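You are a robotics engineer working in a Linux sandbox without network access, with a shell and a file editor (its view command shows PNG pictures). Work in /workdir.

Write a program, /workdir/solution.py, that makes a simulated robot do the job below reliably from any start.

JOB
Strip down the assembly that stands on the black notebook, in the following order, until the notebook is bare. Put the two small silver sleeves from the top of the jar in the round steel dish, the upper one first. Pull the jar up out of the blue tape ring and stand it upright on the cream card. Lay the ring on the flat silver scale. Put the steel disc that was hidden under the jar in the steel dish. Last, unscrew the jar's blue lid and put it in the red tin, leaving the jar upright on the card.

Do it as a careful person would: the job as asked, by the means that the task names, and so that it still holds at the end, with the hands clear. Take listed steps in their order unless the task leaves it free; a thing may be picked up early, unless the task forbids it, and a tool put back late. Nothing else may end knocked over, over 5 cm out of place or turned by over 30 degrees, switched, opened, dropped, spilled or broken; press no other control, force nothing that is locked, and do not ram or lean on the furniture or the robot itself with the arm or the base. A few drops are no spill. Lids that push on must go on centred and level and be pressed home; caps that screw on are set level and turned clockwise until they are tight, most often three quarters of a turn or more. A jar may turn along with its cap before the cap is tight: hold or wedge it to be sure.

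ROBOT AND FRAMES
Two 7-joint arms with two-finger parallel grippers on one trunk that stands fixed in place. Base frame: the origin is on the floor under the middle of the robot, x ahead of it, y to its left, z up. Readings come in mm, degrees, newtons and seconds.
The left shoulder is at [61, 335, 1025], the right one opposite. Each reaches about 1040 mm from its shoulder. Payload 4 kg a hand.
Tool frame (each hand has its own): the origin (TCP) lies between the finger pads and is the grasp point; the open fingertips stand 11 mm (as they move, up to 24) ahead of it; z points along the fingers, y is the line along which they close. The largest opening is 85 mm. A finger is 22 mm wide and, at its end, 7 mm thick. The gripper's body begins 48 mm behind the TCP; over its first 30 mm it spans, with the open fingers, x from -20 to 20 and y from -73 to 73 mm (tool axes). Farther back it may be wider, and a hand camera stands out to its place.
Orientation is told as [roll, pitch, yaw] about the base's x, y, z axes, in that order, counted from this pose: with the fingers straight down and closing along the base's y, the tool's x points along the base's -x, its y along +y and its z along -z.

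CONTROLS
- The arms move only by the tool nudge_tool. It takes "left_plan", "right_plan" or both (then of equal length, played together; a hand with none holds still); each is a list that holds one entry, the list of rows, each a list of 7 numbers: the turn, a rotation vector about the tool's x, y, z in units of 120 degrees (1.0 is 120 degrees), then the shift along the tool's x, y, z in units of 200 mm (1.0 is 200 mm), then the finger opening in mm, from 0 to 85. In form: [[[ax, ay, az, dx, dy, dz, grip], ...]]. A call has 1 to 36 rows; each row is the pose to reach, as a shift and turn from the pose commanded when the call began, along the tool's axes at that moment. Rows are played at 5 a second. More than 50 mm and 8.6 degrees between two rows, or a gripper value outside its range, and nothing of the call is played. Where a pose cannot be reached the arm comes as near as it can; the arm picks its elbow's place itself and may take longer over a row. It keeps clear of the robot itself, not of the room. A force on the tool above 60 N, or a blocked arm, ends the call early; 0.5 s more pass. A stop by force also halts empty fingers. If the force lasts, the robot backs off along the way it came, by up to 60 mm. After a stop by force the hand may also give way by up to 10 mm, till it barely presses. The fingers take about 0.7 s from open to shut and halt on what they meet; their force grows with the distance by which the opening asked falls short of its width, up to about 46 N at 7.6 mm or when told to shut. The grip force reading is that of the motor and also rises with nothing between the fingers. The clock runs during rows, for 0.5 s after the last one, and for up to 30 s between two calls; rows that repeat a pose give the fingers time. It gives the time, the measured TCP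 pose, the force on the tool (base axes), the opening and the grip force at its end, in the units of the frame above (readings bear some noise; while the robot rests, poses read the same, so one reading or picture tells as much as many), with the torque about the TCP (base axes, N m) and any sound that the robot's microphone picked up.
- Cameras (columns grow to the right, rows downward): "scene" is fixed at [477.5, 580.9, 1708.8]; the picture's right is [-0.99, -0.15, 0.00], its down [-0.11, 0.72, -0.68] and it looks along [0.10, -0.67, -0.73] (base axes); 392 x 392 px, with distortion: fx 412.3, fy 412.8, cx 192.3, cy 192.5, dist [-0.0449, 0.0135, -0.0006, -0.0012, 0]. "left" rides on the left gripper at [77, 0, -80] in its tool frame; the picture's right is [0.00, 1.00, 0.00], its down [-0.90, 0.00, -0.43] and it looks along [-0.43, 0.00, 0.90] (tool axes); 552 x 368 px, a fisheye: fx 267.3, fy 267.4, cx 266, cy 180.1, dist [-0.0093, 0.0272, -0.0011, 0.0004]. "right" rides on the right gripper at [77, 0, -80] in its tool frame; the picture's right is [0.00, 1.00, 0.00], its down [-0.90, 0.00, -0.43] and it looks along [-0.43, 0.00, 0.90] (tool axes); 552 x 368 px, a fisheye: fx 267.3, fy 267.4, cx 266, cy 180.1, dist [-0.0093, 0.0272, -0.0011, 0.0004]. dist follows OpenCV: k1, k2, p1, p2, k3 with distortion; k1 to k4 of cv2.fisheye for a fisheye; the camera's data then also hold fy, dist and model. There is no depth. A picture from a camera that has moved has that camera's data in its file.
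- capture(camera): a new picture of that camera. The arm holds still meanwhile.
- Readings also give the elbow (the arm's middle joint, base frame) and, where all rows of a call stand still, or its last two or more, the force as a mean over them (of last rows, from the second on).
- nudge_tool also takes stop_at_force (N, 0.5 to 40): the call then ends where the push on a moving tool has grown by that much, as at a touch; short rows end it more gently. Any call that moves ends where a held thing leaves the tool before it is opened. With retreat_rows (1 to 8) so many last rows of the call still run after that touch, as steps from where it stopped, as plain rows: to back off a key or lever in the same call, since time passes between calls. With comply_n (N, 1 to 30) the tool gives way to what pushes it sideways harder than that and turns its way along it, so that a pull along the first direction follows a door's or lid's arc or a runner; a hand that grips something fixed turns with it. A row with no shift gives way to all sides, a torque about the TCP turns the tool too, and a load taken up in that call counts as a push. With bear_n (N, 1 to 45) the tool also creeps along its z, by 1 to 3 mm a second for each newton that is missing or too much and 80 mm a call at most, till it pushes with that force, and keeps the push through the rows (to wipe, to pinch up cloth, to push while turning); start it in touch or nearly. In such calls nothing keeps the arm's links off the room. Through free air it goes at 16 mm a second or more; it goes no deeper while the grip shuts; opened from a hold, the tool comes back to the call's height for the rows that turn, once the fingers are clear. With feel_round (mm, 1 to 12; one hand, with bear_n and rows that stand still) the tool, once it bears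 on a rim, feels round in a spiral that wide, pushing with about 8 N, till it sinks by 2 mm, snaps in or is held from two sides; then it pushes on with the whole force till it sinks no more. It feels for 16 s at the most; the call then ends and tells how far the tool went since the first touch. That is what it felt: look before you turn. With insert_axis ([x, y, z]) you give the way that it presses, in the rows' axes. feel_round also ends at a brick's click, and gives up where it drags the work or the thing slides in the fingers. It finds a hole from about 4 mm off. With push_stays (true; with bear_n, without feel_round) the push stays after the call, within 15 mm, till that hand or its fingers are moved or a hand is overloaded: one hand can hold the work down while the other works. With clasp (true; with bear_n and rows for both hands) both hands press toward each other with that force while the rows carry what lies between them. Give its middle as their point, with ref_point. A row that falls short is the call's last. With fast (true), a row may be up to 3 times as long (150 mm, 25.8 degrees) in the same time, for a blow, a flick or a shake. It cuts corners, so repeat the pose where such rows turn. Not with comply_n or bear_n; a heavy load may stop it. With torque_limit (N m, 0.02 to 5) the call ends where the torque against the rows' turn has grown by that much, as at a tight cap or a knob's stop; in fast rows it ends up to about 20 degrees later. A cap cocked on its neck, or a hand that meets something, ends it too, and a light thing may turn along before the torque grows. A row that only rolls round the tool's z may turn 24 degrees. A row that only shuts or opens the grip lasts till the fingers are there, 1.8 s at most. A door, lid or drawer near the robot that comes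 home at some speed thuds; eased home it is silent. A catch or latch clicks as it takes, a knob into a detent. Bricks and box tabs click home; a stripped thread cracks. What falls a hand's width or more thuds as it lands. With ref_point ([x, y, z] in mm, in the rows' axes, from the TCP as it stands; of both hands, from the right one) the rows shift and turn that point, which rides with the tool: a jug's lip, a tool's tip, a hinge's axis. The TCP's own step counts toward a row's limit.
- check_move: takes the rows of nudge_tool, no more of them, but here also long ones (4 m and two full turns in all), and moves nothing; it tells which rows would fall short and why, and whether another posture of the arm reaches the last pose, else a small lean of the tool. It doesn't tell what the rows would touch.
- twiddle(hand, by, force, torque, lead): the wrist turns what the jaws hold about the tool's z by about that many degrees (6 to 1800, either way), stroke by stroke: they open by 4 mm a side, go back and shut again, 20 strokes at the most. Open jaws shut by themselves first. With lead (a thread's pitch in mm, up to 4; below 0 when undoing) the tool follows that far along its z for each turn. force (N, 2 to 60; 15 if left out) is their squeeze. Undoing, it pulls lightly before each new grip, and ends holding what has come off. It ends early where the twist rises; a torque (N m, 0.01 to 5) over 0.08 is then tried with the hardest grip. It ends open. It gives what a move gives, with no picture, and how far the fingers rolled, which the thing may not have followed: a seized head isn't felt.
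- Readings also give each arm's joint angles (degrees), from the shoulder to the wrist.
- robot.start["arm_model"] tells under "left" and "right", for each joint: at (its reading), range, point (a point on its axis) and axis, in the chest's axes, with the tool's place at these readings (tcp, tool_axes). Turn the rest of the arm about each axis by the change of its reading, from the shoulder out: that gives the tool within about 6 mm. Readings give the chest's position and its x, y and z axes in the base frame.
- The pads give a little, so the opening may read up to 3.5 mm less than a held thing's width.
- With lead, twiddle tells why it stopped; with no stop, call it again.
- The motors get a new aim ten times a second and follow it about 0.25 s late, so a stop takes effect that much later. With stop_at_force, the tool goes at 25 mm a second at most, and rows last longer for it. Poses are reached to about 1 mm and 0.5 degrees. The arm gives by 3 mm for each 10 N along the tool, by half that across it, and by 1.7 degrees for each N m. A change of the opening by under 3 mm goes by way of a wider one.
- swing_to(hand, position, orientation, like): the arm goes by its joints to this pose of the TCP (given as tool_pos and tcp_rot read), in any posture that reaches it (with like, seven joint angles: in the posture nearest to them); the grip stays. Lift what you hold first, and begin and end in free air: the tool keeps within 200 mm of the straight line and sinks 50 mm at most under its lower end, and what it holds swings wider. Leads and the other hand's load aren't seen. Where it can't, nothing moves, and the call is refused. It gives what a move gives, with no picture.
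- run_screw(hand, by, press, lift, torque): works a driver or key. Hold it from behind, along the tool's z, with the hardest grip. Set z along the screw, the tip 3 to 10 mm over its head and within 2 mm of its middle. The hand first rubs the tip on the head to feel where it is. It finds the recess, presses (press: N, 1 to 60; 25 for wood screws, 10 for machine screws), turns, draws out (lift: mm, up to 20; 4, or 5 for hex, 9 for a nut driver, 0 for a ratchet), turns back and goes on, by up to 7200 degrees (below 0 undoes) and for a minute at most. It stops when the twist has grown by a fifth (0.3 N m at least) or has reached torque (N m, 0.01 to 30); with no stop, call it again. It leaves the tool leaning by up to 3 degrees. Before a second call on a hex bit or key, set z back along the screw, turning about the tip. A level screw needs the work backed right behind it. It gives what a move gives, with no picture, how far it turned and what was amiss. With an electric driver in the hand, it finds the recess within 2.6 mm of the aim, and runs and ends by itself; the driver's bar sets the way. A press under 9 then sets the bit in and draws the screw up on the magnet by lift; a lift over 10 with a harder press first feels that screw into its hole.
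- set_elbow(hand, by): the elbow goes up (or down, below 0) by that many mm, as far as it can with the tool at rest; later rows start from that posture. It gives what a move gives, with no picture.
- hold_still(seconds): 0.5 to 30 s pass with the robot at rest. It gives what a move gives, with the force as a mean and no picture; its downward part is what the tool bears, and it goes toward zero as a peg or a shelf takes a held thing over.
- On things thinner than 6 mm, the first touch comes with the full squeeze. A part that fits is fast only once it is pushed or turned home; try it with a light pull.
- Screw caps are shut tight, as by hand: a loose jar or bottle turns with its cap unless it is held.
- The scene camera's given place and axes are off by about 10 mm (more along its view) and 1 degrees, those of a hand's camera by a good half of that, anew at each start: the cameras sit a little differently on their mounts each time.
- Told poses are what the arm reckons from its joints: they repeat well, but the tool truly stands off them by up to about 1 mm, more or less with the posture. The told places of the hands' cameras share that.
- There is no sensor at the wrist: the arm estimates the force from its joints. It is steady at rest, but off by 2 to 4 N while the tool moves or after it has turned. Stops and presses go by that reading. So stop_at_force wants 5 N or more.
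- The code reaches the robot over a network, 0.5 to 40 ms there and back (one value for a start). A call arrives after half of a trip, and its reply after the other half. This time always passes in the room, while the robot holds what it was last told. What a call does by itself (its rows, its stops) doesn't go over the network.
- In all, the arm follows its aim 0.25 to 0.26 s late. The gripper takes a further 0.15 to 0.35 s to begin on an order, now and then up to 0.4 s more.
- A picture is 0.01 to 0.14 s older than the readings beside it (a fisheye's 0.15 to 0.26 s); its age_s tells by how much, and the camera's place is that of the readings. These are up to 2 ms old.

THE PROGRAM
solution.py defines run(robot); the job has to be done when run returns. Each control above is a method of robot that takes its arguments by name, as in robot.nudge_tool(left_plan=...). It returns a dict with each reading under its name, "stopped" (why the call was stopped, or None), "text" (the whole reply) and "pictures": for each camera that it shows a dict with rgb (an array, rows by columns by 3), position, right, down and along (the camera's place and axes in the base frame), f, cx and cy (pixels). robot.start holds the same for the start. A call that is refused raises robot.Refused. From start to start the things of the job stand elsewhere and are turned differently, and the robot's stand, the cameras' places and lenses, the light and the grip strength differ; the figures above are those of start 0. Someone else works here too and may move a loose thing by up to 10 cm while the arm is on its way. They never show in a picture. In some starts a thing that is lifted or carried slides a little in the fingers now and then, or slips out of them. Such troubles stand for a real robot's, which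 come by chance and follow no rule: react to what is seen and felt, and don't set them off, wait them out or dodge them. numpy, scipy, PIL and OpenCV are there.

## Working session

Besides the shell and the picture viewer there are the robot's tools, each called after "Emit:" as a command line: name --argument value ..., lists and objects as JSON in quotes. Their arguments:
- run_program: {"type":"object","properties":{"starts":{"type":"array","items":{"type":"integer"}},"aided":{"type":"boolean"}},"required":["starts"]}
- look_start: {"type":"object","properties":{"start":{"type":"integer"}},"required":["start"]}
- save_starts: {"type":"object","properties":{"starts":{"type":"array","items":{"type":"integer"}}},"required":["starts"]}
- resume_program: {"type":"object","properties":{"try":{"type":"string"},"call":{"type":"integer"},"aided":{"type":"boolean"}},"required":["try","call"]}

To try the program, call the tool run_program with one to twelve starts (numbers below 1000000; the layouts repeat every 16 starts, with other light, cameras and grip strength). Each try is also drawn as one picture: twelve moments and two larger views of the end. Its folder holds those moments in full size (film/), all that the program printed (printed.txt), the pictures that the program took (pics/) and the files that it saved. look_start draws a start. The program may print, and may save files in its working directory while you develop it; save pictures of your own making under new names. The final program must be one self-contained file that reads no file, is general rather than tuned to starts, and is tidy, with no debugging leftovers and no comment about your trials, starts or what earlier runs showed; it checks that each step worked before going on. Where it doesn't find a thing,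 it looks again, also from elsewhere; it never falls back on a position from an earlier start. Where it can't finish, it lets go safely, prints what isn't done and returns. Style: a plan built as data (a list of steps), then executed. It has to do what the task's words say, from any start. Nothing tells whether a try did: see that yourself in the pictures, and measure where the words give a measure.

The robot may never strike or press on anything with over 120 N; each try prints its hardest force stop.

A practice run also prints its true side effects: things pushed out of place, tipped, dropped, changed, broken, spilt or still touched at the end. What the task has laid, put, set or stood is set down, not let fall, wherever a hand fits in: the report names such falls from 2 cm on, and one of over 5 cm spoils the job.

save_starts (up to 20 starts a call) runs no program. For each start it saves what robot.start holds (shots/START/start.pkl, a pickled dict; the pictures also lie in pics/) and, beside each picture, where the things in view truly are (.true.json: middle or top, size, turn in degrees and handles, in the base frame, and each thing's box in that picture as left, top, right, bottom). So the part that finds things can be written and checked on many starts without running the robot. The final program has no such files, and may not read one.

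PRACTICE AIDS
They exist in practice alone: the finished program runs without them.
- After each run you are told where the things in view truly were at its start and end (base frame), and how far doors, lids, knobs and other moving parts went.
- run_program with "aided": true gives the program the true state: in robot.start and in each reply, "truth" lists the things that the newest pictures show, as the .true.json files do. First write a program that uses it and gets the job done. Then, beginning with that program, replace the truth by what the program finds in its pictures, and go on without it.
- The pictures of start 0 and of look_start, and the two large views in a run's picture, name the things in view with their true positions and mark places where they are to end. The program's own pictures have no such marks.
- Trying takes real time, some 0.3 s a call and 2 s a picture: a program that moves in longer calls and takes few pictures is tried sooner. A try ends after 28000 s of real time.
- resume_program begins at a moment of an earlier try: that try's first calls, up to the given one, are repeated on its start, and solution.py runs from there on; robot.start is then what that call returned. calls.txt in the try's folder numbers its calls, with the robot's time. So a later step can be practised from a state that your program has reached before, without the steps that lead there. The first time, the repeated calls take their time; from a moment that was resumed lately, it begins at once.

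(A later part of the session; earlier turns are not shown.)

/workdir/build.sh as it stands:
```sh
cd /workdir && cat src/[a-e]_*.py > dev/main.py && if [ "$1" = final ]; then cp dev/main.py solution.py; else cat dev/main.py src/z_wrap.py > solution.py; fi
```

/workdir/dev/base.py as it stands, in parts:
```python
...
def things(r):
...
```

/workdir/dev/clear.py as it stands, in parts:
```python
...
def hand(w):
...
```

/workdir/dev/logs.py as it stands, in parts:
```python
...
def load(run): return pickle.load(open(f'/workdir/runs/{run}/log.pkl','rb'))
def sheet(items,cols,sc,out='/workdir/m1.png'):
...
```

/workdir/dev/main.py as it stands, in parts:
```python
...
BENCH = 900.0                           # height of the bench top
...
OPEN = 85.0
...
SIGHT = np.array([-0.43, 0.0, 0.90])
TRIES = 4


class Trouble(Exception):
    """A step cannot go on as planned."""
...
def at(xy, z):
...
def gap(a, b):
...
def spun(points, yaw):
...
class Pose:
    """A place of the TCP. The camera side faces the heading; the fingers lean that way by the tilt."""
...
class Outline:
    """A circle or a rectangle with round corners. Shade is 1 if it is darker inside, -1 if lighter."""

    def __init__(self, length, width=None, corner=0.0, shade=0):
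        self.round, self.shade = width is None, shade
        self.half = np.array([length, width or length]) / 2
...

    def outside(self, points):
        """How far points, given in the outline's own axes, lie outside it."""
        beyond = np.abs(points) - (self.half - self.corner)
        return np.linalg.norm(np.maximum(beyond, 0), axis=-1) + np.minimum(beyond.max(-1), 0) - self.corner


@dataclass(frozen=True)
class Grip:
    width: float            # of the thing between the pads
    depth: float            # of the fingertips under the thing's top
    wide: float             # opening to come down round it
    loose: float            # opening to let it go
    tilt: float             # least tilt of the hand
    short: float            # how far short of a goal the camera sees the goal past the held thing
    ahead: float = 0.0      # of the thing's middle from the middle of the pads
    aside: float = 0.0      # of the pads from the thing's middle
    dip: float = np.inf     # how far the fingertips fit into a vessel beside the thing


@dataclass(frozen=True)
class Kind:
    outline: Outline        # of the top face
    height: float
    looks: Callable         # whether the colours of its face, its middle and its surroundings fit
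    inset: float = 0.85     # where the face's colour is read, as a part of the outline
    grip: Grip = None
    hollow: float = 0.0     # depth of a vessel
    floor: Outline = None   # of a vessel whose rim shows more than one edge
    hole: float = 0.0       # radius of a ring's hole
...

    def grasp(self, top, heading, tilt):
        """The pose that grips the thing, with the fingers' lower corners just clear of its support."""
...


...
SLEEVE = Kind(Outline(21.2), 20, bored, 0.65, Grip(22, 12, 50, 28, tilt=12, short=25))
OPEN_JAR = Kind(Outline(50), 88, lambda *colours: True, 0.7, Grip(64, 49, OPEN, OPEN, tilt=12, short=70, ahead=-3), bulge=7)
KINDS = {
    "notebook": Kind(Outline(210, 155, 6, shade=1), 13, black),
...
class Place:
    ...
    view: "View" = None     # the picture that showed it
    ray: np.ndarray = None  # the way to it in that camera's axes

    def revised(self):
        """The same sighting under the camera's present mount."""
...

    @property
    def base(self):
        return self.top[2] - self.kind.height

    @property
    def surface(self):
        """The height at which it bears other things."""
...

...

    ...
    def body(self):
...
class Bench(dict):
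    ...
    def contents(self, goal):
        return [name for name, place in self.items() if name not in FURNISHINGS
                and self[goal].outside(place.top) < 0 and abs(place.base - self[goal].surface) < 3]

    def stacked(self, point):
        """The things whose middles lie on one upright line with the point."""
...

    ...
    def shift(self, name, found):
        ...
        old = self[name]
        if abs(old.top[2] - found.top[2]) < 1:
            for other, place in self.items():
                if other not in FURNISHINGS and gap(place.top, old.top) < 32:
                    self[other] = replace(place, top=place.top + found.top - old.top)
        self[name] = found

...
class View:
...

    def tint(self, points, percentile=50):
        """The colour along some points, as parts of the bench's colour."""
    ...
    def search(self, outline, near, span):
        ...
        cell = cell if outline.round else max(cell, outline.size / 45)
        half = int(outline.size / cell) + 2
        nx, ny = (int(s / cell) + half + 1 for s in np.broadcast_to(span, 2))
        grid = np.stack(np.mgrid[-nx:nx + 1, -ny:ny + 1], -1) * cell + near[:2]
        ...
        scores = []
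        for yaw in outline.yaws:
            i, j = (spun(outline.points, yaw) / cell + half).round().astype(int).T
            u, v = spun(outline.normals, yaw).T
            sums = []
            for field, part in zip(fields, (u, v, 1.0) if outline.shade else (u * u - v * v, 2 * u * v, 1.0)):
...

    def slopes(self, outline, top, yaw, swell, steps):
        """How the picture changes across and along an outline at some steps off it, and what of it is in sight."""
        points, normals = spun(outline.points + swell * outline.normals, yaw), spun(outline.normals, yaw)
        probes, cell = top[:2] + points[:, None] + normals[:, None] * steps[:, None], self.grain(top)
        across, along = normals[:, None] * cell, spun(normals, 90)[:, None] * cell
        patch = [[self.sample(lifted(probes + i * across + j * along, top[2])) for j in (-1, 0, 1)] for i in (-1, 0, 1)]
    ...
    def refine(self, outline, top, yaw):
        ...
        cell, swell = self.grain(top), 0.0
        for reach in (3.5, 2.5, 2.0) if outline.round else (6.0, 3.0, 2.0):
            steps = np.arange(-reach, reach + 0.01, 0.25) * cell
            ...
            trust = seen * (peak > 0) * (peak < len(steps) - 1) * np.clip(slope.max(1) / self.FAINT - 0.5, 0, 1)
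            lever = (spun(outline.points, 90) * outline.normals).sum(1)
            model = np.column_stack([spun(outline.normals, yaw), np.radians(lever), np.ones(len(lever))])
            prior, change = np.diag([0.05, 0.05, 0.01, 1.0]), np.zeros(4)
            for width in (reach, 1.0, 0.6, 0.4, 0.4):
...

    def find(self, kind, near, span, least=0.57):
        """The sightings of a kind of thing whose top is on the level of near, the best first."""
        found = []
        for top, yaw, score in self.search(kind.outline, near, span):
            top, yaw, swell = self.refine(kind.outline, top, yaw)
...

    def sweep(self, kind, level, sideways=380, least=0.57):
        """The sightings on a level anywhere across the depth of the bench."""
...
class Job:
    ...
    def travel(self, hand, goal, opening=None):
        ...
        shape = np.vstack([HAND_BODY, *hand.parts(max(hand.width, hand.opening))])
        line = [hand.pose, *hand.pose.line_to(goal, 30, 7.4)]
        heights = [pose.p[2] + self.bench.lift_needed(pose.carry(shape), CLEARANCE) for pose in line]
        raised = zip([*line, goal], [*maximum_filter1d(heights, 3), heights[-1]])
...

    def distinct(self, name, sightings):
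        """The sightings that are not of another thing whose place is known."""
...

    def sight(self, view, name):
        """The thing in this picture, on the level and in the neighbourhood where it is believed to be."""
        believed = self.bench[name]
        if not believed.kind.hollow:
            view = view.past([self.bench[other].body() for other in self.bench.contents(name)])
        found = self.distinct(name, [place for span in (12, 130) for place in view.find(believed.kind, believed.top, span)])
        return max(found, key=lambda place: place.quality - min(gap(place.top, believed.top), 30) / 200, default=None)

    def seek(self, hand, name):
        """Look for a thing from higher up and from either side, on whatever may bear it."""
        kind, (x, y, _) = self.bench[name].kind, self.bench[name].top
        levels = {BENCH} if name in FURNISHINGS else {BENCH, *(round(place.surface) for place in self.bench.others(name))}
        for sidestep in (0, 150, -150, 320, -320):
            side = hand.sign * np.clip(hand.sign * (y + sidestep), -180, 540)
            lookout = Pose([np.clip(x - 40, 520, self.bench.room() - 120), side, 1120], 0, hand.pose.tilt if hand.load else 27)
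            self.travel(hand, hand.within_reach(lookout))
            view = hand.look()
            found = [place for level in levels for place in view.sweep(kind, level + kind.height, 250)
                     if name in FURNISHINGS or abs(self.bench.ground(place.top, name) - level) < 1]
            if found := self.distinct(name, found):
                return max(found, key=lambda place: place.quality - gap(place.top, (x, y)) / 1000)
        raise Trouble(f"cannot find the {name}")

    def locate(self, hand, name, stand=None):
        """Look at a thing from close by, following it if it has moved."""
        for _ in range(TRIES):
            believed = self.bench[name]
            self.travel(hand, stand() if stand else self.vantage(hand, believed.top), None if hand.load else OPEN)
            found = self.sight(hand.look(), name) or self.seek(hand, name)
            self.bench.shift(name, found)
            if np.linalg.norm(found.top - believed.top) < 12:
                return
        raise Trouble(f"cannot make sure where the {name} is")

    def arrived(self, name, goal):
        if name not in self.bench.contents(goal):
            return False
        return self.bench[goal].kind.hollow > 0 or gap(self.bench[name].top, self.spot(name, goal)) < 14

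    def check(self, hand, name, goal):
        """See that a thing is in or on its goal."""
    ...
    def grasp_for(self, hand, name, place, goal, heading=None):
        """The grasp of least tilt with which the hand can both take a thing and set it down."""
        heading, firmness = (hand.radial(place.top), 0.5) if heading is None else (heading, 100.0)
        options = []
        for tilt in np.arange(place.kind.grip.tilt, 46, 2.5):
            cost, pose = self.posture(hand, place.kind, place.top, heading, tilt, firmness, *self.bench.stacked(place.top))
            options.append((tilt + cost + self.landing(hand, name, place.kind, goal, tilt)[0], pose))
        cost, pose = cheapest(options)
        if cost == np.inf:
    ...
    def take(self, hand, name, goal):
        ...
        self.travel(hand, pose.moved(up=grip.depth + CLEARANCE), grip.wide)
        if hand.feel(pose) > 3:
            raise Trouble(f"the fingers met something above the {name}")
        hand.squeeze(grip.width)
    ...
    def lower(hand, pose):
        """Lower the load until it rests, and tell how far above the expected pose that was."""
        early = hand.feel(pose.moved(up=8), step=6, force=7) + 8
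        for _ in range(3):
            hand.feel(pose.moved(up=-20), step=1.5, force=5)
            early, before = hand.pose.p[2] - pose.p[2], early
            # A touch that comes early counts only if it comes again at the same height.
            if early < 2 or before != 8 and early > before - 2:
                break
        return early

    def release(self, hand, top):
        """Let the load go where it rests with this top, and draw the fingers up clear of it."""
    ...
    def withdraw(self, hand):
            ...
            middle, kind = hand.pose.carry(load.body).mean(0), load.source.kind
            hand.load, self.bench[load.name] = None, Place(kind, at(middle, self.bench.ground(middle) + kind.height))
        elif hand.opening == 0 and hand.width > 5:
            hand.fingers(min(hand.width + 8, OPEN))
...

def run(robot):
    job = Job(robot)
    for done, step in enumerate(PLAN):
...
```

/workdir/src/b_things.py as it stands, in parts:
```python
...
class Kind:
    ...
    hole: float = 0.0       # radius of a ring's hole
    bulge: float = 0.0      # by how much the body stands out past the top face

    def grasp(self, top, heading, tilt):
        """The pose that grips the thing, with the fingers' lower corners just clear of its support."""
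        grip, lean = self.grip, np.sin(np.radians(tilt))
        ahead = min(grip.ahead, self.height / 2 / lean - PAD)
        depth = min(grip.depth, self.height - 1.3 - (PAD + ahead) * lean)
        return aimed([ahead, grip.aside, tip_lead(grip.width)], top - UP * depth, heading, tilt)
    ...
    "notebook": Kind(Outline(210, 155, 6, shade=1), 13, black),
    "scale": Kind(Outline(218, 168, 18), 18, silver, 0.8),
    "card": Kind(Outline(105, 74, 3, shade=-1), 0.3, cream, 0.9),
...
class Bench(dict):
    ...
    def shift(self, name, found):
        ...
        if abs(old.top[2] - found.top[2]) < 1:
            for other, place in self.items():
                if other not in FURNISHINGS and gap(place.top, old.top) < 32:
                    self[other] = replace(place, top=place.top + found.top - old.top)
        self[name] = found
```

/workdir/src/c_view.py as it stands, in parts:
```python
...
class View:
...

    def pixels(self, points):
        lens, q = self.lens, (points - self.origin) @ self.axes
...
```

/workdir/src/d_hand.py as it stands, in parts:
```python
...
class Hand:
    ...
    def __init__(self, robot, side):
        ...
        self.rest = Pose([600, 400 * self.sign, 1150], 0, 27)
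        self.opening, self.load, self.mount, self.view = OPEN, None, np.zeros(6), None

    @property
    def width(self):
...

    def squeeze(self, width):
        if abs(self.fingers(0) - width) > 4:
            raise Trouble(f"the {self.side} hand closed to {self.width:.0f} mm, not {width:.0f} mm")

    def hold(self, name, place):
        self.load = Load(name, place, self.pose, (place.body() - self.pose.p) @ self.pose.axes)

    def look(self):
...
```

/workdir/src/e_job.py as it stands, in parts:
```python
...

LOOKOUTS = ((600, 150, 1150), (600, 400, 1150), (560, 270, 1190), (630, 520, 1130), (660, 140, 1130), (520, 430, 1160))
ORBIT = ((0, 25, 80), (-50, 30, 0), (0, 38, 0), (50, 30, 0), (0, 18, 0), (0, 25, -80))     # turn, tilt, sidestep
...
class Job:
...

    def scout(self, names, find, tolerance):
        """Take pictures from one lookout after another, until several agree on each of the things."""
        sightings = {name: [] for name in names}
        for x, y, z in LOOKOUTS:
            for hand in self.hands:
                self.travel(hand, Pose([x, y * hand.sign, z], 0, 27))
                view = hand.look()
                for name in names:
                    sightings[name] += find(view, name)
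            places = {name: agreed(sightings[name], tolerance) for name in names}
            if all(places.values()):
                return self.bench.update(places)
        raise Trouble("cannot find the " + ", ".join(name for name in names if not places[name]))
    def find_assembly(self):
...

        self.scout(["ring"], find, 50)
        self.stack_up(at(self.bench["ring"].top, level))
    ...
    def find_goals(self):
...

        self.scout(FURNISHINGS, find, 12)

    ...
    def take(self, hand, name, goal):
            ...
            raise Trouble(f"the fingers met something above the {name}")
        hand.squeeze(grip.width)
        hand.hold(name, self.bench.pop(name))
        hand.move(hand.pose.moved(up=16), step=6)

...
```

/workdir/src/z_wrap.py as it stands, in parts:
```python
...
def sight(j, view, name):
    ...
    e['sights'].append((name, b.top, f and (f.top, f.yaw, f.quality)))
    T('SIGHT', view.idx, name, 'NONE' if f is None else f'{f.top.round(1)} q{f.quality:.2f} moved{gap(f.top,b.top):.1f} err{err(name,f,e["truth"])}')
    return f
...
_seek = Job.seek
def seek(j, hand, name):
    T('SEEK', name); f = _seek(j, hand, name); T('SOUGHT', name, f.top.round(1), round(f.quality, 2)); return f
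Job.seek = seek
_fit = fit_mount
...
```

```bash
cd /workdir && cp -r src dev/src_014 && python3 - <<'E'
def sub(path,a,b):
    s=open(path).read(); assert s.count(a)==1,(path,a,s.count(a)); open(path,'w').write(s.replace(a,b))
B,C,D,E_='src/b_things.py','src/c_view.py','src/d_hand.py','src/e_job.py'
sub(B,'''lighter."""

    def __init__(self, length, width=None''','''lighter."""
    reach = np.inf          # how far to either side its look stays the same

    def __init__(self, length, width=None''')
sub(B,'''- self.corner


@dataclass(frozen=True)
class Grip:''','''- self.corner

    def posed(self, yaw, slant):
        """Its points and normals in the base's axes, as they show along a line of sight of this slant."""
        return spun(self.points, yaw), spun(self.normals, yaw)


class Silhouette(Outline):
    """What a cylinder that lies on its side covers on the level of its top."""
    reach = 40.0

    def __init__(self, length, diameter):
        super().__init__(length, diameter, corner=0.5)
        self.yaws = np.arange(0.0, 180.0, 10.0)

    def posed(self, yaw, slant):
        (lengthwise, crosswise), (x, y), radius = spun(slant, -yaw), self.points.T, self.half[1]
        wide = np.hypot(1, crosswise)
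        bow = np.sign(x) * abs(lengthwise) * np.sqrt(np.maximum(radius ** 2 - y ** 2, 0)) + lengthwise * crosswise * y
        points = spun(np.column_stack([x + bow / wide, y * wide]), yaw) - slant * radius
        normals = spun(np.gradient(points.reshape(4, -1, 2), axis=1).reshape(-1, 2), -90)
        return points, normals / np.linalg.norm(normals, axis=1, keepdims=True)


@dataclass(frozen=True)
class Grip:''')
sub(B,'''    def grasp(self, top, heading, tilt):''','''    @property
    def forms(self):
        """The ways in which the same thing may rest."""
        return SLEEVE_FORMS if self in SLEEVE_FORMS else (self,)

    def grasp(self, top, heading, tilt):''')
sub(B,'''OPEN_JAR = Kind(Outline(50), 88, lambda *colours: True, 0.7, Grip(64, 49, OPEN, OPEN, tilt=12, short=70, ahead=-3), bulge=7)
''','''LYING_SLEEVE = Kind(Silhouette(19, 21), 22, steel, 0.5, Grip(21, 17, 50, 28, tilt=12, short=25))
SLEEVE_FORMS = (SLEEVE, LYING_SLEEVE)
OPEN_JAR = Kind(Outline(50), 88, lambda *_: True, 0.7, Grip(64, 49, OPEN, OPEN, tilt=12, short=70, ahead=-3), bulge=7)
''')
sub(B,'''    ray: np.ndarray = None  # the way to it in that camera's axes
''','''    ray: np.ndarray = None  # the way to it in that camera's axes
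    lost: bool = False      # it has fallen, and the place is only a guess
''')
sub(B,'''        return [name for name, place in self.items() if name not in FURNISHINGS
''','''        return [name for name, place in self.items() if name not in FURNISHINGS and not place.lost
''')
sub(B,'''    def stacked(self, point):''','''    def twins(self, name):
        return [place for place in self.others(name) if place.kind in self[name].kind.forms]

    def stacked(self, point):''')
sub(B,'''        if abs(old.top[2] - found.top[2]) < 1:
''','''        if abs(old.top[2] - found.top[2]) < 1 and not old.lost:
''')
sub(B,'''                if other not in FURNISHINGS and gap(place.top, old.top) < 32:
''','''                if other not in FURNISHINGS and gap(place.top, old.top) < (32 if name in FURNISHINGS else 8):
''')

sub(C,'''    def tint(self''','''    def slant(self, point):
        return (point - self.origin)[:2] / (self.origin - point)[2]

    def tint(self''')
sub(C,'''        half = int(outline.size / cell) + 2
''','''        shapes = [outline.posed(yaw, self.slant(near)) for yaw in outline.yaws]
        half = int(max(np.abs(points).max() for points, _ in shapes) / cell) + 2
''')
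sub(C,'''        for yaw in outline.yaws:
            i, j = (spun(outline.points, yaw) / cell + half).round().astype(int).T
            u, v = spun(outline.normals, yaw).T
''','''        for points, normals in shapes:
            (i, j), (u, v) = (points / cell + half).round().astype(int).T, normals.T
''')
sub(C,'''    def slopes(self, outline, top, yaw, swell, steps):
        """How the picture changes across and along an outline at some steps off it, and what of it is in sight."""
        points, normals = spun(outline.points + swell * outline.normals, yaw), spun(outline.normals, yaw)
        probes, cell = top[:2] + points[:, None] + normals[:, None] * steps[:, None], self.grain(top)
''','''    def search_widely(self, outline, near, span):
        """The same, tile by tile where the outline's look changes within the span."""
        span = np.broadcast_to(span, 2)
        counts = np.maximum(np.ceil(span / outline.reach), 1).astype(int)
        tiles = [near + at((2 * np.array(index) + 1 - counts) * span / counts, 0) for index in np.ndindex(*counts)]
        peaks = [peak for tile in tiles for peak in self.search(outline, tile, span / counts)]
        return sorted(peaks, key=lambda peak: -peak[2])[:4 + len(tiles)]

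    def slopes(self, outline, top, yaw, swell, steps):
        """How the picture changes across and along an outline at some steps off it, and what of it is in sight."""
        points, normals = outline.posed(yaw, self.slant(top))
        probes, cell = top[:2] + points[:, None] + normals[:, None] * (steps + swell)[:, None], self.grain(top)
''')
sub(C,'''            lever = (spun(outline.points, 90) * outline.normals).sum(1)
            model = np.column_stack([spun(outline.normals, yaw), np.radians(lever), np.ones(len(lever))])
''','''            points, normals = outline.posed(yaw, self.slant(top))
            lever = (spun(points - points.mean(0), 90) * normals).sum(1)
            model = np.column_stack([normals, np.radians(lever), np.ones(len(lever))])
''')
sub(C,'''in self.search(kind.outline, near, span):''','''in self.search_widely(kind.outline, near, span):''')
sub(C,'''        for reach in (3.5, 2.5, 2.0) if outline.round else (6.0, 3.0, 2.0):''','''        for reach in (3.5, 2.5, 2.0) if outline.size < 60 else (6.0, 3.0, 2.0):''')

s=open(E_).read()
a=s.index('    def distinct('); b=s.index('    def check(')
s=s[:a]+'''    def sight(self, view, name):
        """The thing in this picture, on the level and in the neighbourhood where it is believed to be."""
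        believed = self.bench[name]

        def merit(place):
            return place.quality - min(gap(place.top, believed.top), 30) / 200 - 0.1 * (place.kind != believed.kind)

        if not believed.kind.hollow:
            view = view.past([self.bench[other].body() for other in self.bench.contents(name)])
        found = view.find(believed.kind, believed.top, 12, FAIR if name == "scale" else GOOD)
        for kind in believed.kind.forms:
            found += view.find(kind, at(believed.top, believed.base + kind.height), min(130, kind.outline.reach))
        twins = self.bench.twins(name)
        found = [place for place in found if all(np.linalg.norm(place.top - twin.top) > 14 for twin in twins)]
        return max(found, key=merit, default=None)

    def seek(self, hand, name, y):
        """The sightings of a thing in a picture from higher up, on whatever may bear it, the likeliest first."""
        believed = self.bench[name]
        y -= 2 * hand.load.source.kind.grip.aside if hand.load else 0
        x = np.clip(believed.top[0] - 40, 520, self.bench.room() - 120)
        lookout = Pose([x, hand.sign * np.clip(hand.sign * y, -180, 540), 1120], 0, hand.pose.tilt if hand.load else 27)
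        self.travel(hand, hand.within_reach(lookout), None if hand.load else OPEN)
        view = hand.look().past([twin.body() for twin in self.bench.twins(name)])
        found = [] if believed.lost else view.sweep(believed.kind, believed.top[2], 250)
        for level in () if name in FURNISHINGS else {BENCH, *(round(p.surface) for p in self.bench.others(name))}:
            found += [place for kind in believed.kind.forms for place in view.sweep(kind, level + kind.height, 250, FAIR)
                      if abs(self.bench.ground(place.top, name) - level) < 1]
        return sorted(found, key=lambda place: gap(place.top, believed.top) / 2000 - place.quality)

    def leads(self, hand, name):
        """The places where a thing may be: where it was, and then where it shows from one side or another."""
        believed = self.bench[name]
        tried = [] if believed.lost else [believed]
        yield from tried
        for sidestep in (0, 150, -150, 320, -320):
            for place in self.seek(hand, name, believed.top[1] + sidestep)[:3]:
                if all(np.linalg.norm(place.top - other.top) > 8 for other in tried):
                    tried.append(place)
                    yield place

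    def follow(self, hand, name, stand):
        """Look at a thing from close by until it shows where it is believed to be, and tell whether it did."""
        for _ in range(TRIES):
            believed = self.bench[name]
            self.travel(hand, stand() if stand else self.vantage(hand, believed.top), None if hand.load else OPEN)
            if not (found := self.sight(hand.look(), name)):
                break
            self.bench.shift(name, found)
            if gap(found.top, believed.top) < 12:
                return True
        return False

    def locate(self, hand, name, stand=None):
        """Make sure where a thing is, following it if it has moved."""
        before = Bench(self.bench)
        for lead in self.leads(hand, name):
            self.bench.shift(name, lead)
            if self.follow(hand, name, stand):
                return
            self.bench.update(before)
        raise Trouble(f"cannot find the {name}")

    def arrived(self, name, goal):
        if name not in self.bench.contents(goal):
            return False
        kind = self.bench[goal].kind
        return kind.hollow > 0 or gap(self.bench[name].top, self.spot(name, goal)) < kind.outline.half.min() / 3

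'''+s[b:]
open(E_,'w').write(s)
sub('src/a_head.py','''TRIES = 4
''','''FAIR, GOOD = 0.45, 0.57                 # quality of a sighting that is worth a closer look, and that is trusted
TRIES = 4
''')
sub(C,'def find(self, kind, near, span, least=0.57)','def find(self, kind, near, span, least=GOOD)')
sub(C,'sideways=380, least=0.57','sideways=380, least=GOOD')
sub(E_,'''        line = [hand.pose, *hand.pose.line_to(goal, 30, 7.4)]
''','''        start = hand.pose.moved(up=min(goal.p[2] - hand.pose.p[2], 0)) if hand.load else hand.pose
        line = [start, *start.line_to(goal, 30, 7.4)]
''')
sub(E_,'''        heading, firmness = (hand.radial(place.top), 0.5) if heading is None else (heading, 100.0)
        options = []
        for tilt in np.arange(place.kind.grip.tilt, 46, 2.5):
            cost, pose = self.posture(hand, place.kind, place.top, heading, tilt, firmness, *self.bench.stacked(place.top))
            options.append((tilt + cost + self.landing(hand, name, place.kind, goal, tilt)[0], pose))
''','''        kind, radial = place.kind, hand.radial(place.top)
        if heading is not None:
            headings, firmness = [heading], 100.0
        elif kind.outline.round:
            headings, firmness = [radial], 0.5
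        else:
            headings, firmness = radial + (place.yaw - radial) % 90 - np.array([0, 90]), 1.5
        options = []
        for tilt in np.arange(kind.grip.tilt, 46, 2.5):
            cost, pose = cheapest(self.posture(hand, kind, place.top, h, tilt, firmness, *self.bench.stacked(place.top))
                                  for h in headings)
            options.append((tilt + cost + self.landing(hand, name, kind, goal, tilt)[0], pose))
''')
sub(E_,'if hand.feel(pose) > 3:\n            raise Trouble(f"the fingers met something above the {name}")','if hand.feel(pose) > grip.depth / 3:\n            raise Trouble(f"the fingers met something above the {name}")')
sub(E_,'''        early = hand.feel(pose.moved(up=8), step=6, force=7) + 8
        for _ in range(3):
            hand.feel(pose.moved(up=-20), step=1.5, force=5)
            early, before = hand.pose.p[2] - pose.p[2], early
            # A touch that comes early counts only if it comes again at the same height.
            if early < 2 or before != 8 and early > before - 2:
                break
        return early
''','''        hand.feel(pose.moved(up=8), step=6, force=7)
        early = np.inf
        for _ in range(3):
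            hand.feel(pose.moved(up=-20), step=1.5, force=5)
            early, before = hand.pose.p[2] - pose.p[2], early
            # A touch that comes early counts only if it comes again at the same height.
            if early < 2 or early > before - 2:
                break
        return early
''')
sub(E_,'''            hand.load, self.bench[load.name] = None, Place(kind, at(middle, self.bench.ground(middle) + kind.height))
''','''            top = at(middle, self.bench.ground(middle) + kind.height)
            hand.load, self.bench[load.name] = None, Place(kind, top, lost=True)
''')
Z='src/z_wrap.py'
sub(Z,'''def seek(j, hand, name):
    T('SEEK', name); f = _seek(j, hand, name); T('SOUGHT', name, f.top.round(1), round(f.quality, 2)); return f
''','''def seek(j, hand, name, y):
    t = time.process_time(); f = _seek(j, hand, name, y); e = LOG[-1]; e['seek'] = (name, Bench({n: replace(p, view=None) for n, p in j.bench.items()}).__repr__() and {n: (p.top, p.yaw, p.lost) for n, p in j.bench.items()})
    T('SEEK', len(LOG) - 1, name, f'{time.process_time()-t:.1f}s', [(p.top.round().astype(int).tolist(), round(float(p.quality), 2), p.kind is LYING_SLEEVE) for p in f[:3]], 'true', [(t['centre'], t['tilt']) for t in e['truth'] if t['name'] == TN[name]]); return f
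''')
sub(Z,'''q{f.quality:.2f} moved{gap(f.top,b.top):.1f} err{err(name,f,e["truth"])}')''','''q{f.quality:.2f} moved{gap(f.top,b.top):.1f} err{err(name,f,e["truth"])}', 'LYING' if f and f.kind is LYING_SLEEVE else '')''')
sub(Z,"Bench({n: replace(p, view=None) for n, p in j.bench.items()}).__repr__() and ","")
sub(Z,'''def run(robot):
    try''','''DROP = @DROP@
_move = Hand.move
def move(h, *stops, **o):
    left = DROP.get(h.load.name, 0) if h.load else 0
    if left and len(stops) > 5 and h.opening == 0:
        DROP[h.load.name] -= 1
        poses = [h.pose]
        for stop in stops: poses += poses[-1].line_to(stop, o.get('step', 35), 7.5)
        k = RNG.integers(2, len(poses)); poses = poses[1:k + 6]; origin, frame = h.aim; w = min(h.width + 5, 85)
        T('DROP', h.load.name, k, poses[min(k, len(poses)) - 1].p.round())
        rows = [[*(Rotation.from_matrix(frame.T @ p.axes).as_rotvec(degrees=True) / 120).tolist(), *(frame.T @ (p.p - origin) / 200).tolist(), float(w if i >= k - 1 else 0)] for i, p in enumerate(poses)]
        h.reply = h.robot.nudge_tool(**{f'{h.side}_plan': [rows[:36]]}); h.aim = h.measured(); h.pose = Pose(h.aim[0], poses[-1].heading, poses[-1].tilt)
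        h.play([h.pose] * 3)
    _move(h, *stops, **o)
Hand.move = move
def run(robot):
    global RNG
    RNG = np.random.default_rng(int(robot.start['pictures']['left']['rgb'].sum()))
    PLAN[:] = @PLAN@
    try''')
open('build.sh','w').write('''cd /workdir && cat src/[a-e]_*.py > dev/main.py
if [ "$1" = final ]; then cp dev/main.py solution.py; else cat dev/main.py src/z_wrap.py | sed "s/@DROP@/${DROP:-dict()}/; s/@PLAN@/${PLAN:-PLAN}/" > solution.py; fi
''')
E
sh build.sh && cat > /tmp/t.py <<'E'
import sys; sys.path.insert(0,'/workdir/dev')
from rv import *
L=load('014_start70')
for i in (19,20,21,22,23):
    v=view(L[i]); t=time.time()
    for kind in SLEEVE_FORMS:
        print(i,kind is LYING_SLEEVE,[(p.top.round(1).tolist(),round(p.yaw),round(float(p.quality),2)) for p in v.sweep(kind,900+kind.height,250,0.3)[:5]],round(time.time()-t,1))
E
python3 /tmp/t.py
```

```text
19 False [([585.7, 314.9, 920.0], 0, 0.42)] 0.3
19 True [([447.5, 94.1, 922.0], 44, 0.63), ([441.1, 89.0, 922.0], 37, 0.58), ([767.4, 495.8, 922.0], 87, 0.58), ([484.3, 503.9, 922.0], 130, 0.55), ([480.9, 508.2, 922.0], 130, 0.54)] 5.2
20 False [([846.4, 352.1, 920.0], 0, 0.49), ([873.9, 501.1, 920.0], 0, 0.37)] 0.1
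20 True [([815.1, 509.8, 922.0], 3, 0.65), ([779.2, 510.2, 922.0], -2, 0.63), ([820.3, 504.9, 922.0], 100, 0.6), ([787.9, 509.7, 922.0], -10, 0.56), ([819.9, 509.9, 922.0], 69, 0.56)] 2.5
21 False [([753.7, 493.1, 920.0], 0, 0.37)] 0.1
21 True [([783.5, 501.6, 922.0], 98, 0.72), ([783.5, 499.5, 922.0], 88, 0.61), ([856.1, 337.0, 922.0], 160, 0.56), ([820.2, 504.0, 922.0], 89, 0.55), ([820.1, 504.6, 922.0], 90, 0.52)] 2.5
22 False [([714.9, -95.7, 920.0], 0, 0.4), ([720.7, -93.0, 920.0], 0, 0.37)] 0.1
22 True [([872.0, 352.2, 922.0], 38, 0.58), ([870.8, 317.1, 922.0], 33, 0.56), ([713.7, -98.8, 922.0], 121, 0.53), ([858.1, 283.3, 922.0], 2, 0.51), ([860.0, 288.8, 922.0], 19, 0.51)] 2.6
23 False [] 0.1
23 True [([868.3, 334.2, 922.0], 140, 0.67), ([866.4, 335.6, 922.0], 140, 0.64), ([873.3, 330.5, 922.0], 141, 0.63), ([866.1, 335.8, 922.0], 141, 0.62), ([820.3, 500.4, 922.0], 90, 0.54)] 2.6
```

```bash
cd /workdir && cat > /tmp/t.py <<'E'
import sys; sys.path.insert(0,'/workdir/dev')
from rv import *
L=load('014_start70'); T=[]
for i in (19,20,21,22):
    v=view(L[i]); c=np.array([575,297,922.]); print(i); cands(v,LYING_SLEEVE,c,8)
    im=crop(v,c,40,400); T.append((str(i),im.copy()))
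    for yaw,col in ((-156,(255,0,0)),(-66,(0,255,0))):
        p,_=LYING_SLEEVE.outline.posed(yaw,v.slant(c))
        for q in p[::2]: cv2.circle(im,(int(200-q[1]*5),int(200-q[0]*5)),1,col,-1)
    T.append((str(i),im))
sheet(T[::2]+T[1::2],4,1)
E
python3 /tmp/t.py
```

```text
19
    [574.1 296.9 922. ] yaw115 s0.45 f0.46 q0.46 sw-0.2 [0.62 0.6  0.56] 0.6 0.66 True
    [577.9 293.  922. ] yaw168 s0.37 f0.24 q0.28 sw-0.3 [0.6  0.59 0.55] 0.59 0.53 True
    [569.8 294.4 922. ] yaw120 s0.32 f0.26 q0.28 sw0.1 [0.64 0.63 0.6 ] 0.7 0.62 True
    [574.1 289.6 922. ] yaw176 s0.32 f0.26 q0.28 sw0.4 [0.66 0.65 0.62] 0.66 0.54 True
    [572.9 300.5 922. ] yaw49 s0.30 f0.30 q0.30 sw0.2 [0.61 0.59 0.56] 0.56 0.76 True
20
    [573.3 296.7 922. ] yaw24 s0.53 f0.52 q0.53 sw-0.5 [0.79 0.78 0.77] 1.15 0.8 True
    [566.5 293.6 922. ] yaw24 s0.42 f0.36 q0.38 sw-1.2 [0.84 0.82 0.8 ] 0.63 0.91 True
    [580.  299.9 922. ] yaw24 s0.37 f0.32 q0.34 sw-1.1 [0.69 0.68 0.66] 0.48 0.75 True
    [573.8 300.7 922. ] yaw145 s0.24 f0.30 q0.28 sw-1.1 [0.78 0.77 0.76] 1.04 0.75 True
    [582.7 290.9 922. ] yaw154 s0.23 f0.25 q0.24 sw0.7 [0.61 0.6  0.6 ] 0.6 0.78 True
21
    [573.5 291.1 922. ] yaw127 s0.36 f0.43 q0.41 sw-2.7 [0.83 0.83 0.83] 0.8 0.86 True
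    [573.2 295.3 922. ] yaw112 s0.36 f0.34 q0.35 sw-1.4 [0.74 0.73 0.72] 1.01 0.81 True
    [580.6 302.2 922. ] yaw133 s0.34 f0.38 q0.37 sw0.9 [0.61 0.61 0.6 ] 0.64 0.6 True
    [574.2 305.5 922. ] yaw72 s0.33 f0.32 q0.32 sw-0.3 [0.56 0.56 0.55] 0.77 0.7 True
    [566.7 287.3 922. ] yaw112 s0.31 f0.27 q0.28 sw-1.7 [0.88 0.88 0.89] 0.88 0.93 True
22
    [572.6 297.7 922. ] yaw111 s0.54 f0.51 q0.52 sw-1.7 [0.86 0.85 0.85] 0.95 0.76 True
    [577.1 304.2 922. ] yaw110 s0.48 f0.40 q0.43 sw-1.8 [0.65 0.64 0.64] 0.75 0.75 True
    [570.3 304.  922. ] yaw109 s0.47 f0.36 q0.40 sw-1.7 [0.82 0.81 0.81] 0.89 0.81 True
    [582.1 299.7 922. ] yaw121 s0.43 f0.34 q0.37 sw0.9 [0.45 0.46 0.46] 0.4 0.71 True
    [577.1 289.7 922. ] yaw128 s0.37 f0.28 q0.31 sw-1.3 [0.78 0.77 0.75] 0.99 0.67 True
```

View /workdir/m1.png

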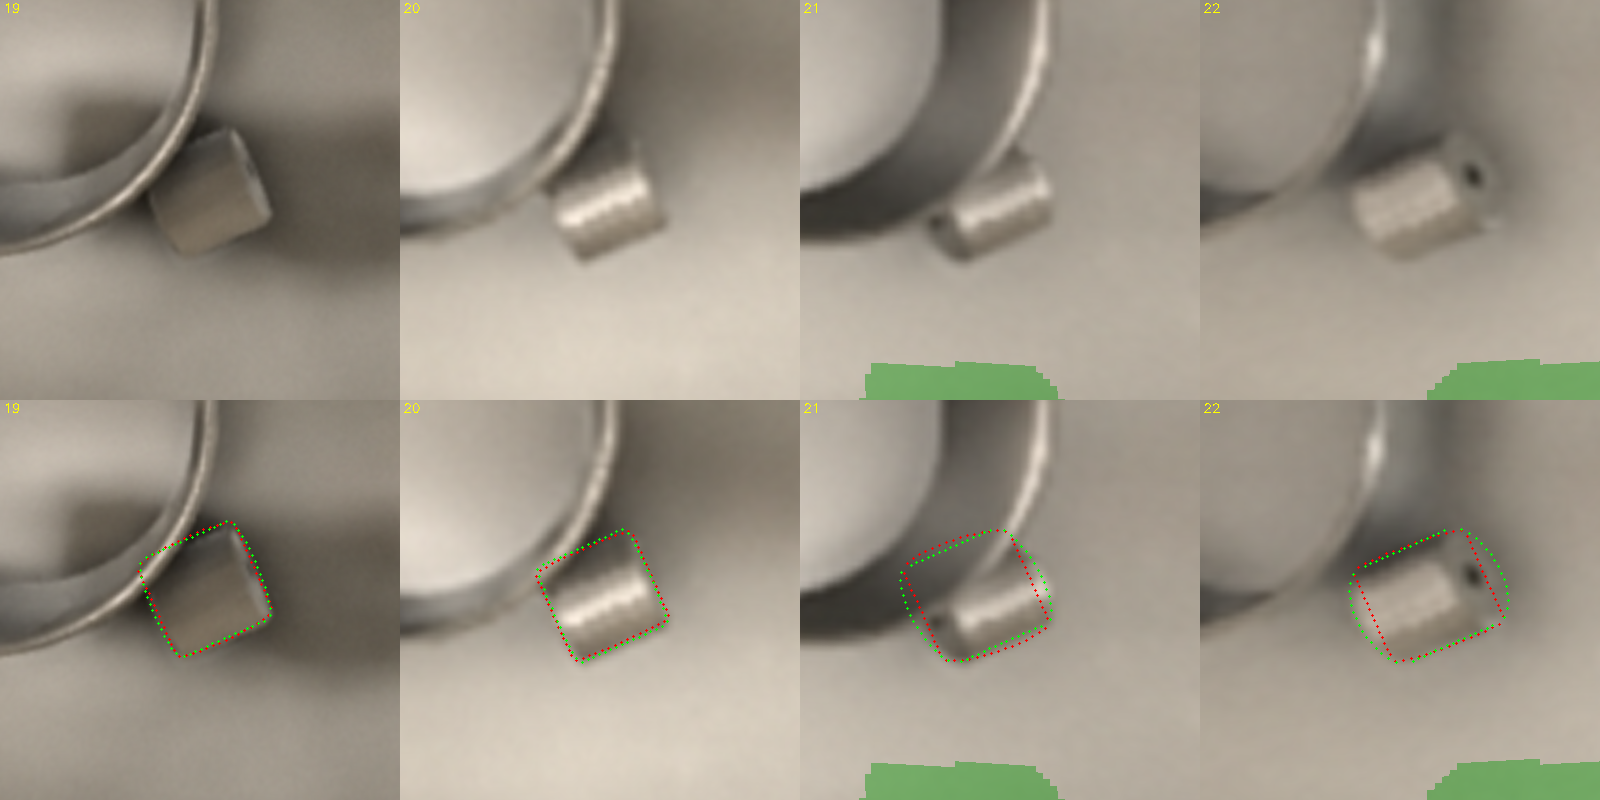

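```bash
cd /workdir && python3 - <<'E'
def sub(path,a,b):
    s=open(path).read(); assert s.count(a)==1,(path,a,s.count(a)); open(path,'w').write(s.replace(a,b))
B,C,D,E_='src/b_things.py','src/c_view.py','src/d_hand.py','src/e_job.py'
sub('src/a_head.py','''FAIR, GOOD = 0.45, 0.57                 # quality of a sighting that is worth a closer look, and that is trusted
''','''GOOD = 0.57                             # quality of a sighting that is trusted
''')
sub(B,'''    bulge: float = 0.0      # by how much the body stands out past the top face
''','''    bulge: float = 0.0      # by how much the body stands out past the top face
    least: float = GOOD     # quality that will do where the thing is expected

    @property
    def lying(self):
        return isinstance(self.outline, Silhouette)
''')
sub(B,'Grip(21, 17, 50, 28, tilt=12, short=25))','Grip(21, 17, 50, 28, tilt=12, short=25), least=0.36)')
sub(B,'18, silver, 0.8),','18, silver, 0.8, least=0.45),')
sub(B,'''    def stacked(self, point):
        """The things whose middles lie on one upright line with the point."""
        return [name for name, place in self.items() if gap(place.top, point) < 20]
''','''    def stacked(self, point):
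        """The parts whose middles lie on one upright line with the point."""
        return [name for name, place in self.items() if name not in FURNISHINGS and gap(place.top, point) < 12]
''')
sub(B,'''            for other, place in self.items():
                if other not in FURNISHINGS and gap(place.top, old.top) < (32 if name in FURNISHINGS else 8):
                    self[other] = replace(place, top=place.top + found.top - old.top)
''','''            for other in self.contents(name) if name in FURNISHINGS else self.stacked(old.top):
                self[other] = replace(self[other], top=self[other].top + found.top - old.top)
''')
sub(C,'''    def pixels(self''','''    def since(self, earlier):
        """The same view, leaving out what has not changed since an earlier picture from the same pose."""
        now, then = (cv2.GaussianBlur(view.rgb, (0, 0), 1) - cv2.GaussianBlur(view.rgb, (0, 0), 8) for view in (self, earlier))
        play = np.ones((5, 5), np.uint8)
        excess = np.maximum(now - cv2.dilate(then, play), cv2.erode(then, play) - now).mean(2).clip(0)
        view = copy(self)
        view.clear = self.clear & cv2.dilate((cv2.blur(excess, (9, 9)) > 2.5).astype(np.uint8), play, iterations=5)
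        return view

    def pixels(self''')
sub(D,'''        self.opening, self.load, self.mount, self.view = OPEN, None, np.zeros(6), None
''','''        self.opening, self.load, self.mount, self.view = OPEN, None, np.zeros(6), None
        self.lookouts = {}      # the view from each pose of the survey
''')
sub(E_,'''    def scout(self, names, find, tolerance):
        """Take pictures from one lookout after another, until several agree on each of the things."""
        sightings = {name: [] for name in names}
        for x, y, z in LOOKOUTS:
            for hand in self.hands:
                self.travel(hand, Pose([x, y * hand.sign, z], 0, 27))
                view = hand.look()
                for name in names:
                    sightings[name] += find(view, name)
            places = {name: agreed(sightings[name], tolerance) for name in names}
            if all(places.values()):
''','''    def scout(self, names, find, tolerance, rounds):
        """Take pictures from some lookouts, and from more until several agree on each of the things."""
        sightings = {name: [] for name in names}
        for done, (x, y, z) in enumerate(LOOKOUTS, 1):
            for hand in self.hands:
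                lookout = x, y * hand.sign, z
                self.travel(hand, Pose(lookout, 0, 27))
                hand.lookouts[lookout] = hand.look()
                for name in names:
                    sightings[name] += find(hand.view, name)
            places = {name: agreed(sightings[name], tolerance) for name in names}
            if done >= rounds and all(places.values()):
''')
sub(E_,'self.scout(["ring"], find, 50)','self.scout(["ring"], find, tolerance=50, rounds=1)')
sub(E_,'self.scout(FURNISHINGS, find, 12)','self.scout(FURNISHINGS, find, tolerance=12, rounds=3)')
sub(E_,'LOOKOUTS = ((600, 150, 1150), (600, 400, 1150), (560, 270, 1190), (630, 520, 1130), (660, 140, 1130), (520, 430, 1160))',
 'LOOKOUTS = ((600, 150, 1150), (570, 280, 1130), (600, 420, 1130), (630, 520, 1130), (660, 140, 1130), (520, 430, 1160))')
s=open(E_).read()
a=s.index('        found = view.find(believed.kind, believed.top, 12'); b=s.index('    def follow(')
s=s[:a]+'''        found, twins = [], self.bench.twins(name)
        for kind in believed.kind.forms if self.bench.stacked(believed.top) == [name] else [believed.kind]:
            near = at(believed.top, believed.base + kind.height)
            found += view.find(kind, near, 35 if kind.lying else 12, kind.least)
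            found += [] if kind.lying else view.find(kind, near, 130)
        found = [place for place in found if all(np.linalg.norm(place.top - twin.top) > 14 for twin in twins)]
        return max(found, key=merit, default=None)

    def seek(self, hand, name, lookout):
        """The sightings of a thing from a lookout, on whatever may bear it, the likeliest first."""
        believed = self.bench[name]
        self.travel(hand, Pose(lookout, 0, hand.pose.tilt if hand.load else 27), None if hand.load else OPEN)
        view = hand.look().past([twin.body() for twin in self.bench.twins(name)])
        found = [] if believed.lost or believed.kind.lying else view.sweep(believed.kind, believed.top[2])
        levels = {BENCH, *(round(place.surface) for place in self.bench.others(name))}
        for kind in () if name in FURNISHINGS else believed.kind.forms:
            part = view.since(hand.lookouts[lookout]) if kind.lying else view
            found += [place for level in levels for place in part.sweep(kind, level + kind.height, least=kind.least)
                      if abs(self.bench.ground(place.top, name) - level) < 1]
        return sorted(found, key=lambda place: gap(place.top, believed.top) / 2000 - place.quality)

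    def leads(self, hand, name):
        """The places where a thing may be: where it was, and then where it shows from one lookout or another."""
        believed = self.bench[name]
        tried = [] if believed.lost else [believed]
        yield from tried
        beside = believed.top[1] - (2 * hand.load.source.kind.grip.aside if hand.load else 0)
        for lookout in sorted(hand.lookouts, key=lambda lookout: abs(lookout[1] - beside)):
            for place in self.seek(hand, name, lookout)[:3]:
                if all(np.linalg.norm(place.top - other.top) > 8 for other in tried):
                    tried.append(place)
                    yield place

'''+s[b:]
open(E_,'w').write(s)
sub(E_,'''        hand.squeeze(grip.width)
        hand.hold(name, self.bench.pop(name))
''','''        if hand.fingers(0) < 5 and self.bench.stacked(place.top) == [name]:
            self.bench[name] = replace(place, lost=True)
        hand.confirm(grip.width)
        hand.hold(name, self.bench.pop(name))
''')
sub(D,'''    def squeeze(self, width):
        if abs(self.fingers(0) - width) > 4:
            raise''','''    def squeeze(self, width):
        self.fingers(0)
        self.confirm(width)

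    def confirm(self, width):
        if abs(self.width - width) > 4:
            raise''')
Z='src/z_wrap.py'
sub(Z,"def seek(j, hand, name, y):\n    t = time.process_time(); f = _seek(j, hand, name, y); e = LOG[-1]; e['seek'] = (name, ","def seek(j, hand, name, y):\n    t = time.process_time(); f = _seek(j, hand, name, y); e = LOG[-1]; e['seek'] = (name, hand.lookouts[y].idx, ")
E
DROP="{'upper sleeve':2,'lower sleeve':2}" PLAN="PLAN[:7]" sh build.sh
```

```text
(no output)
```

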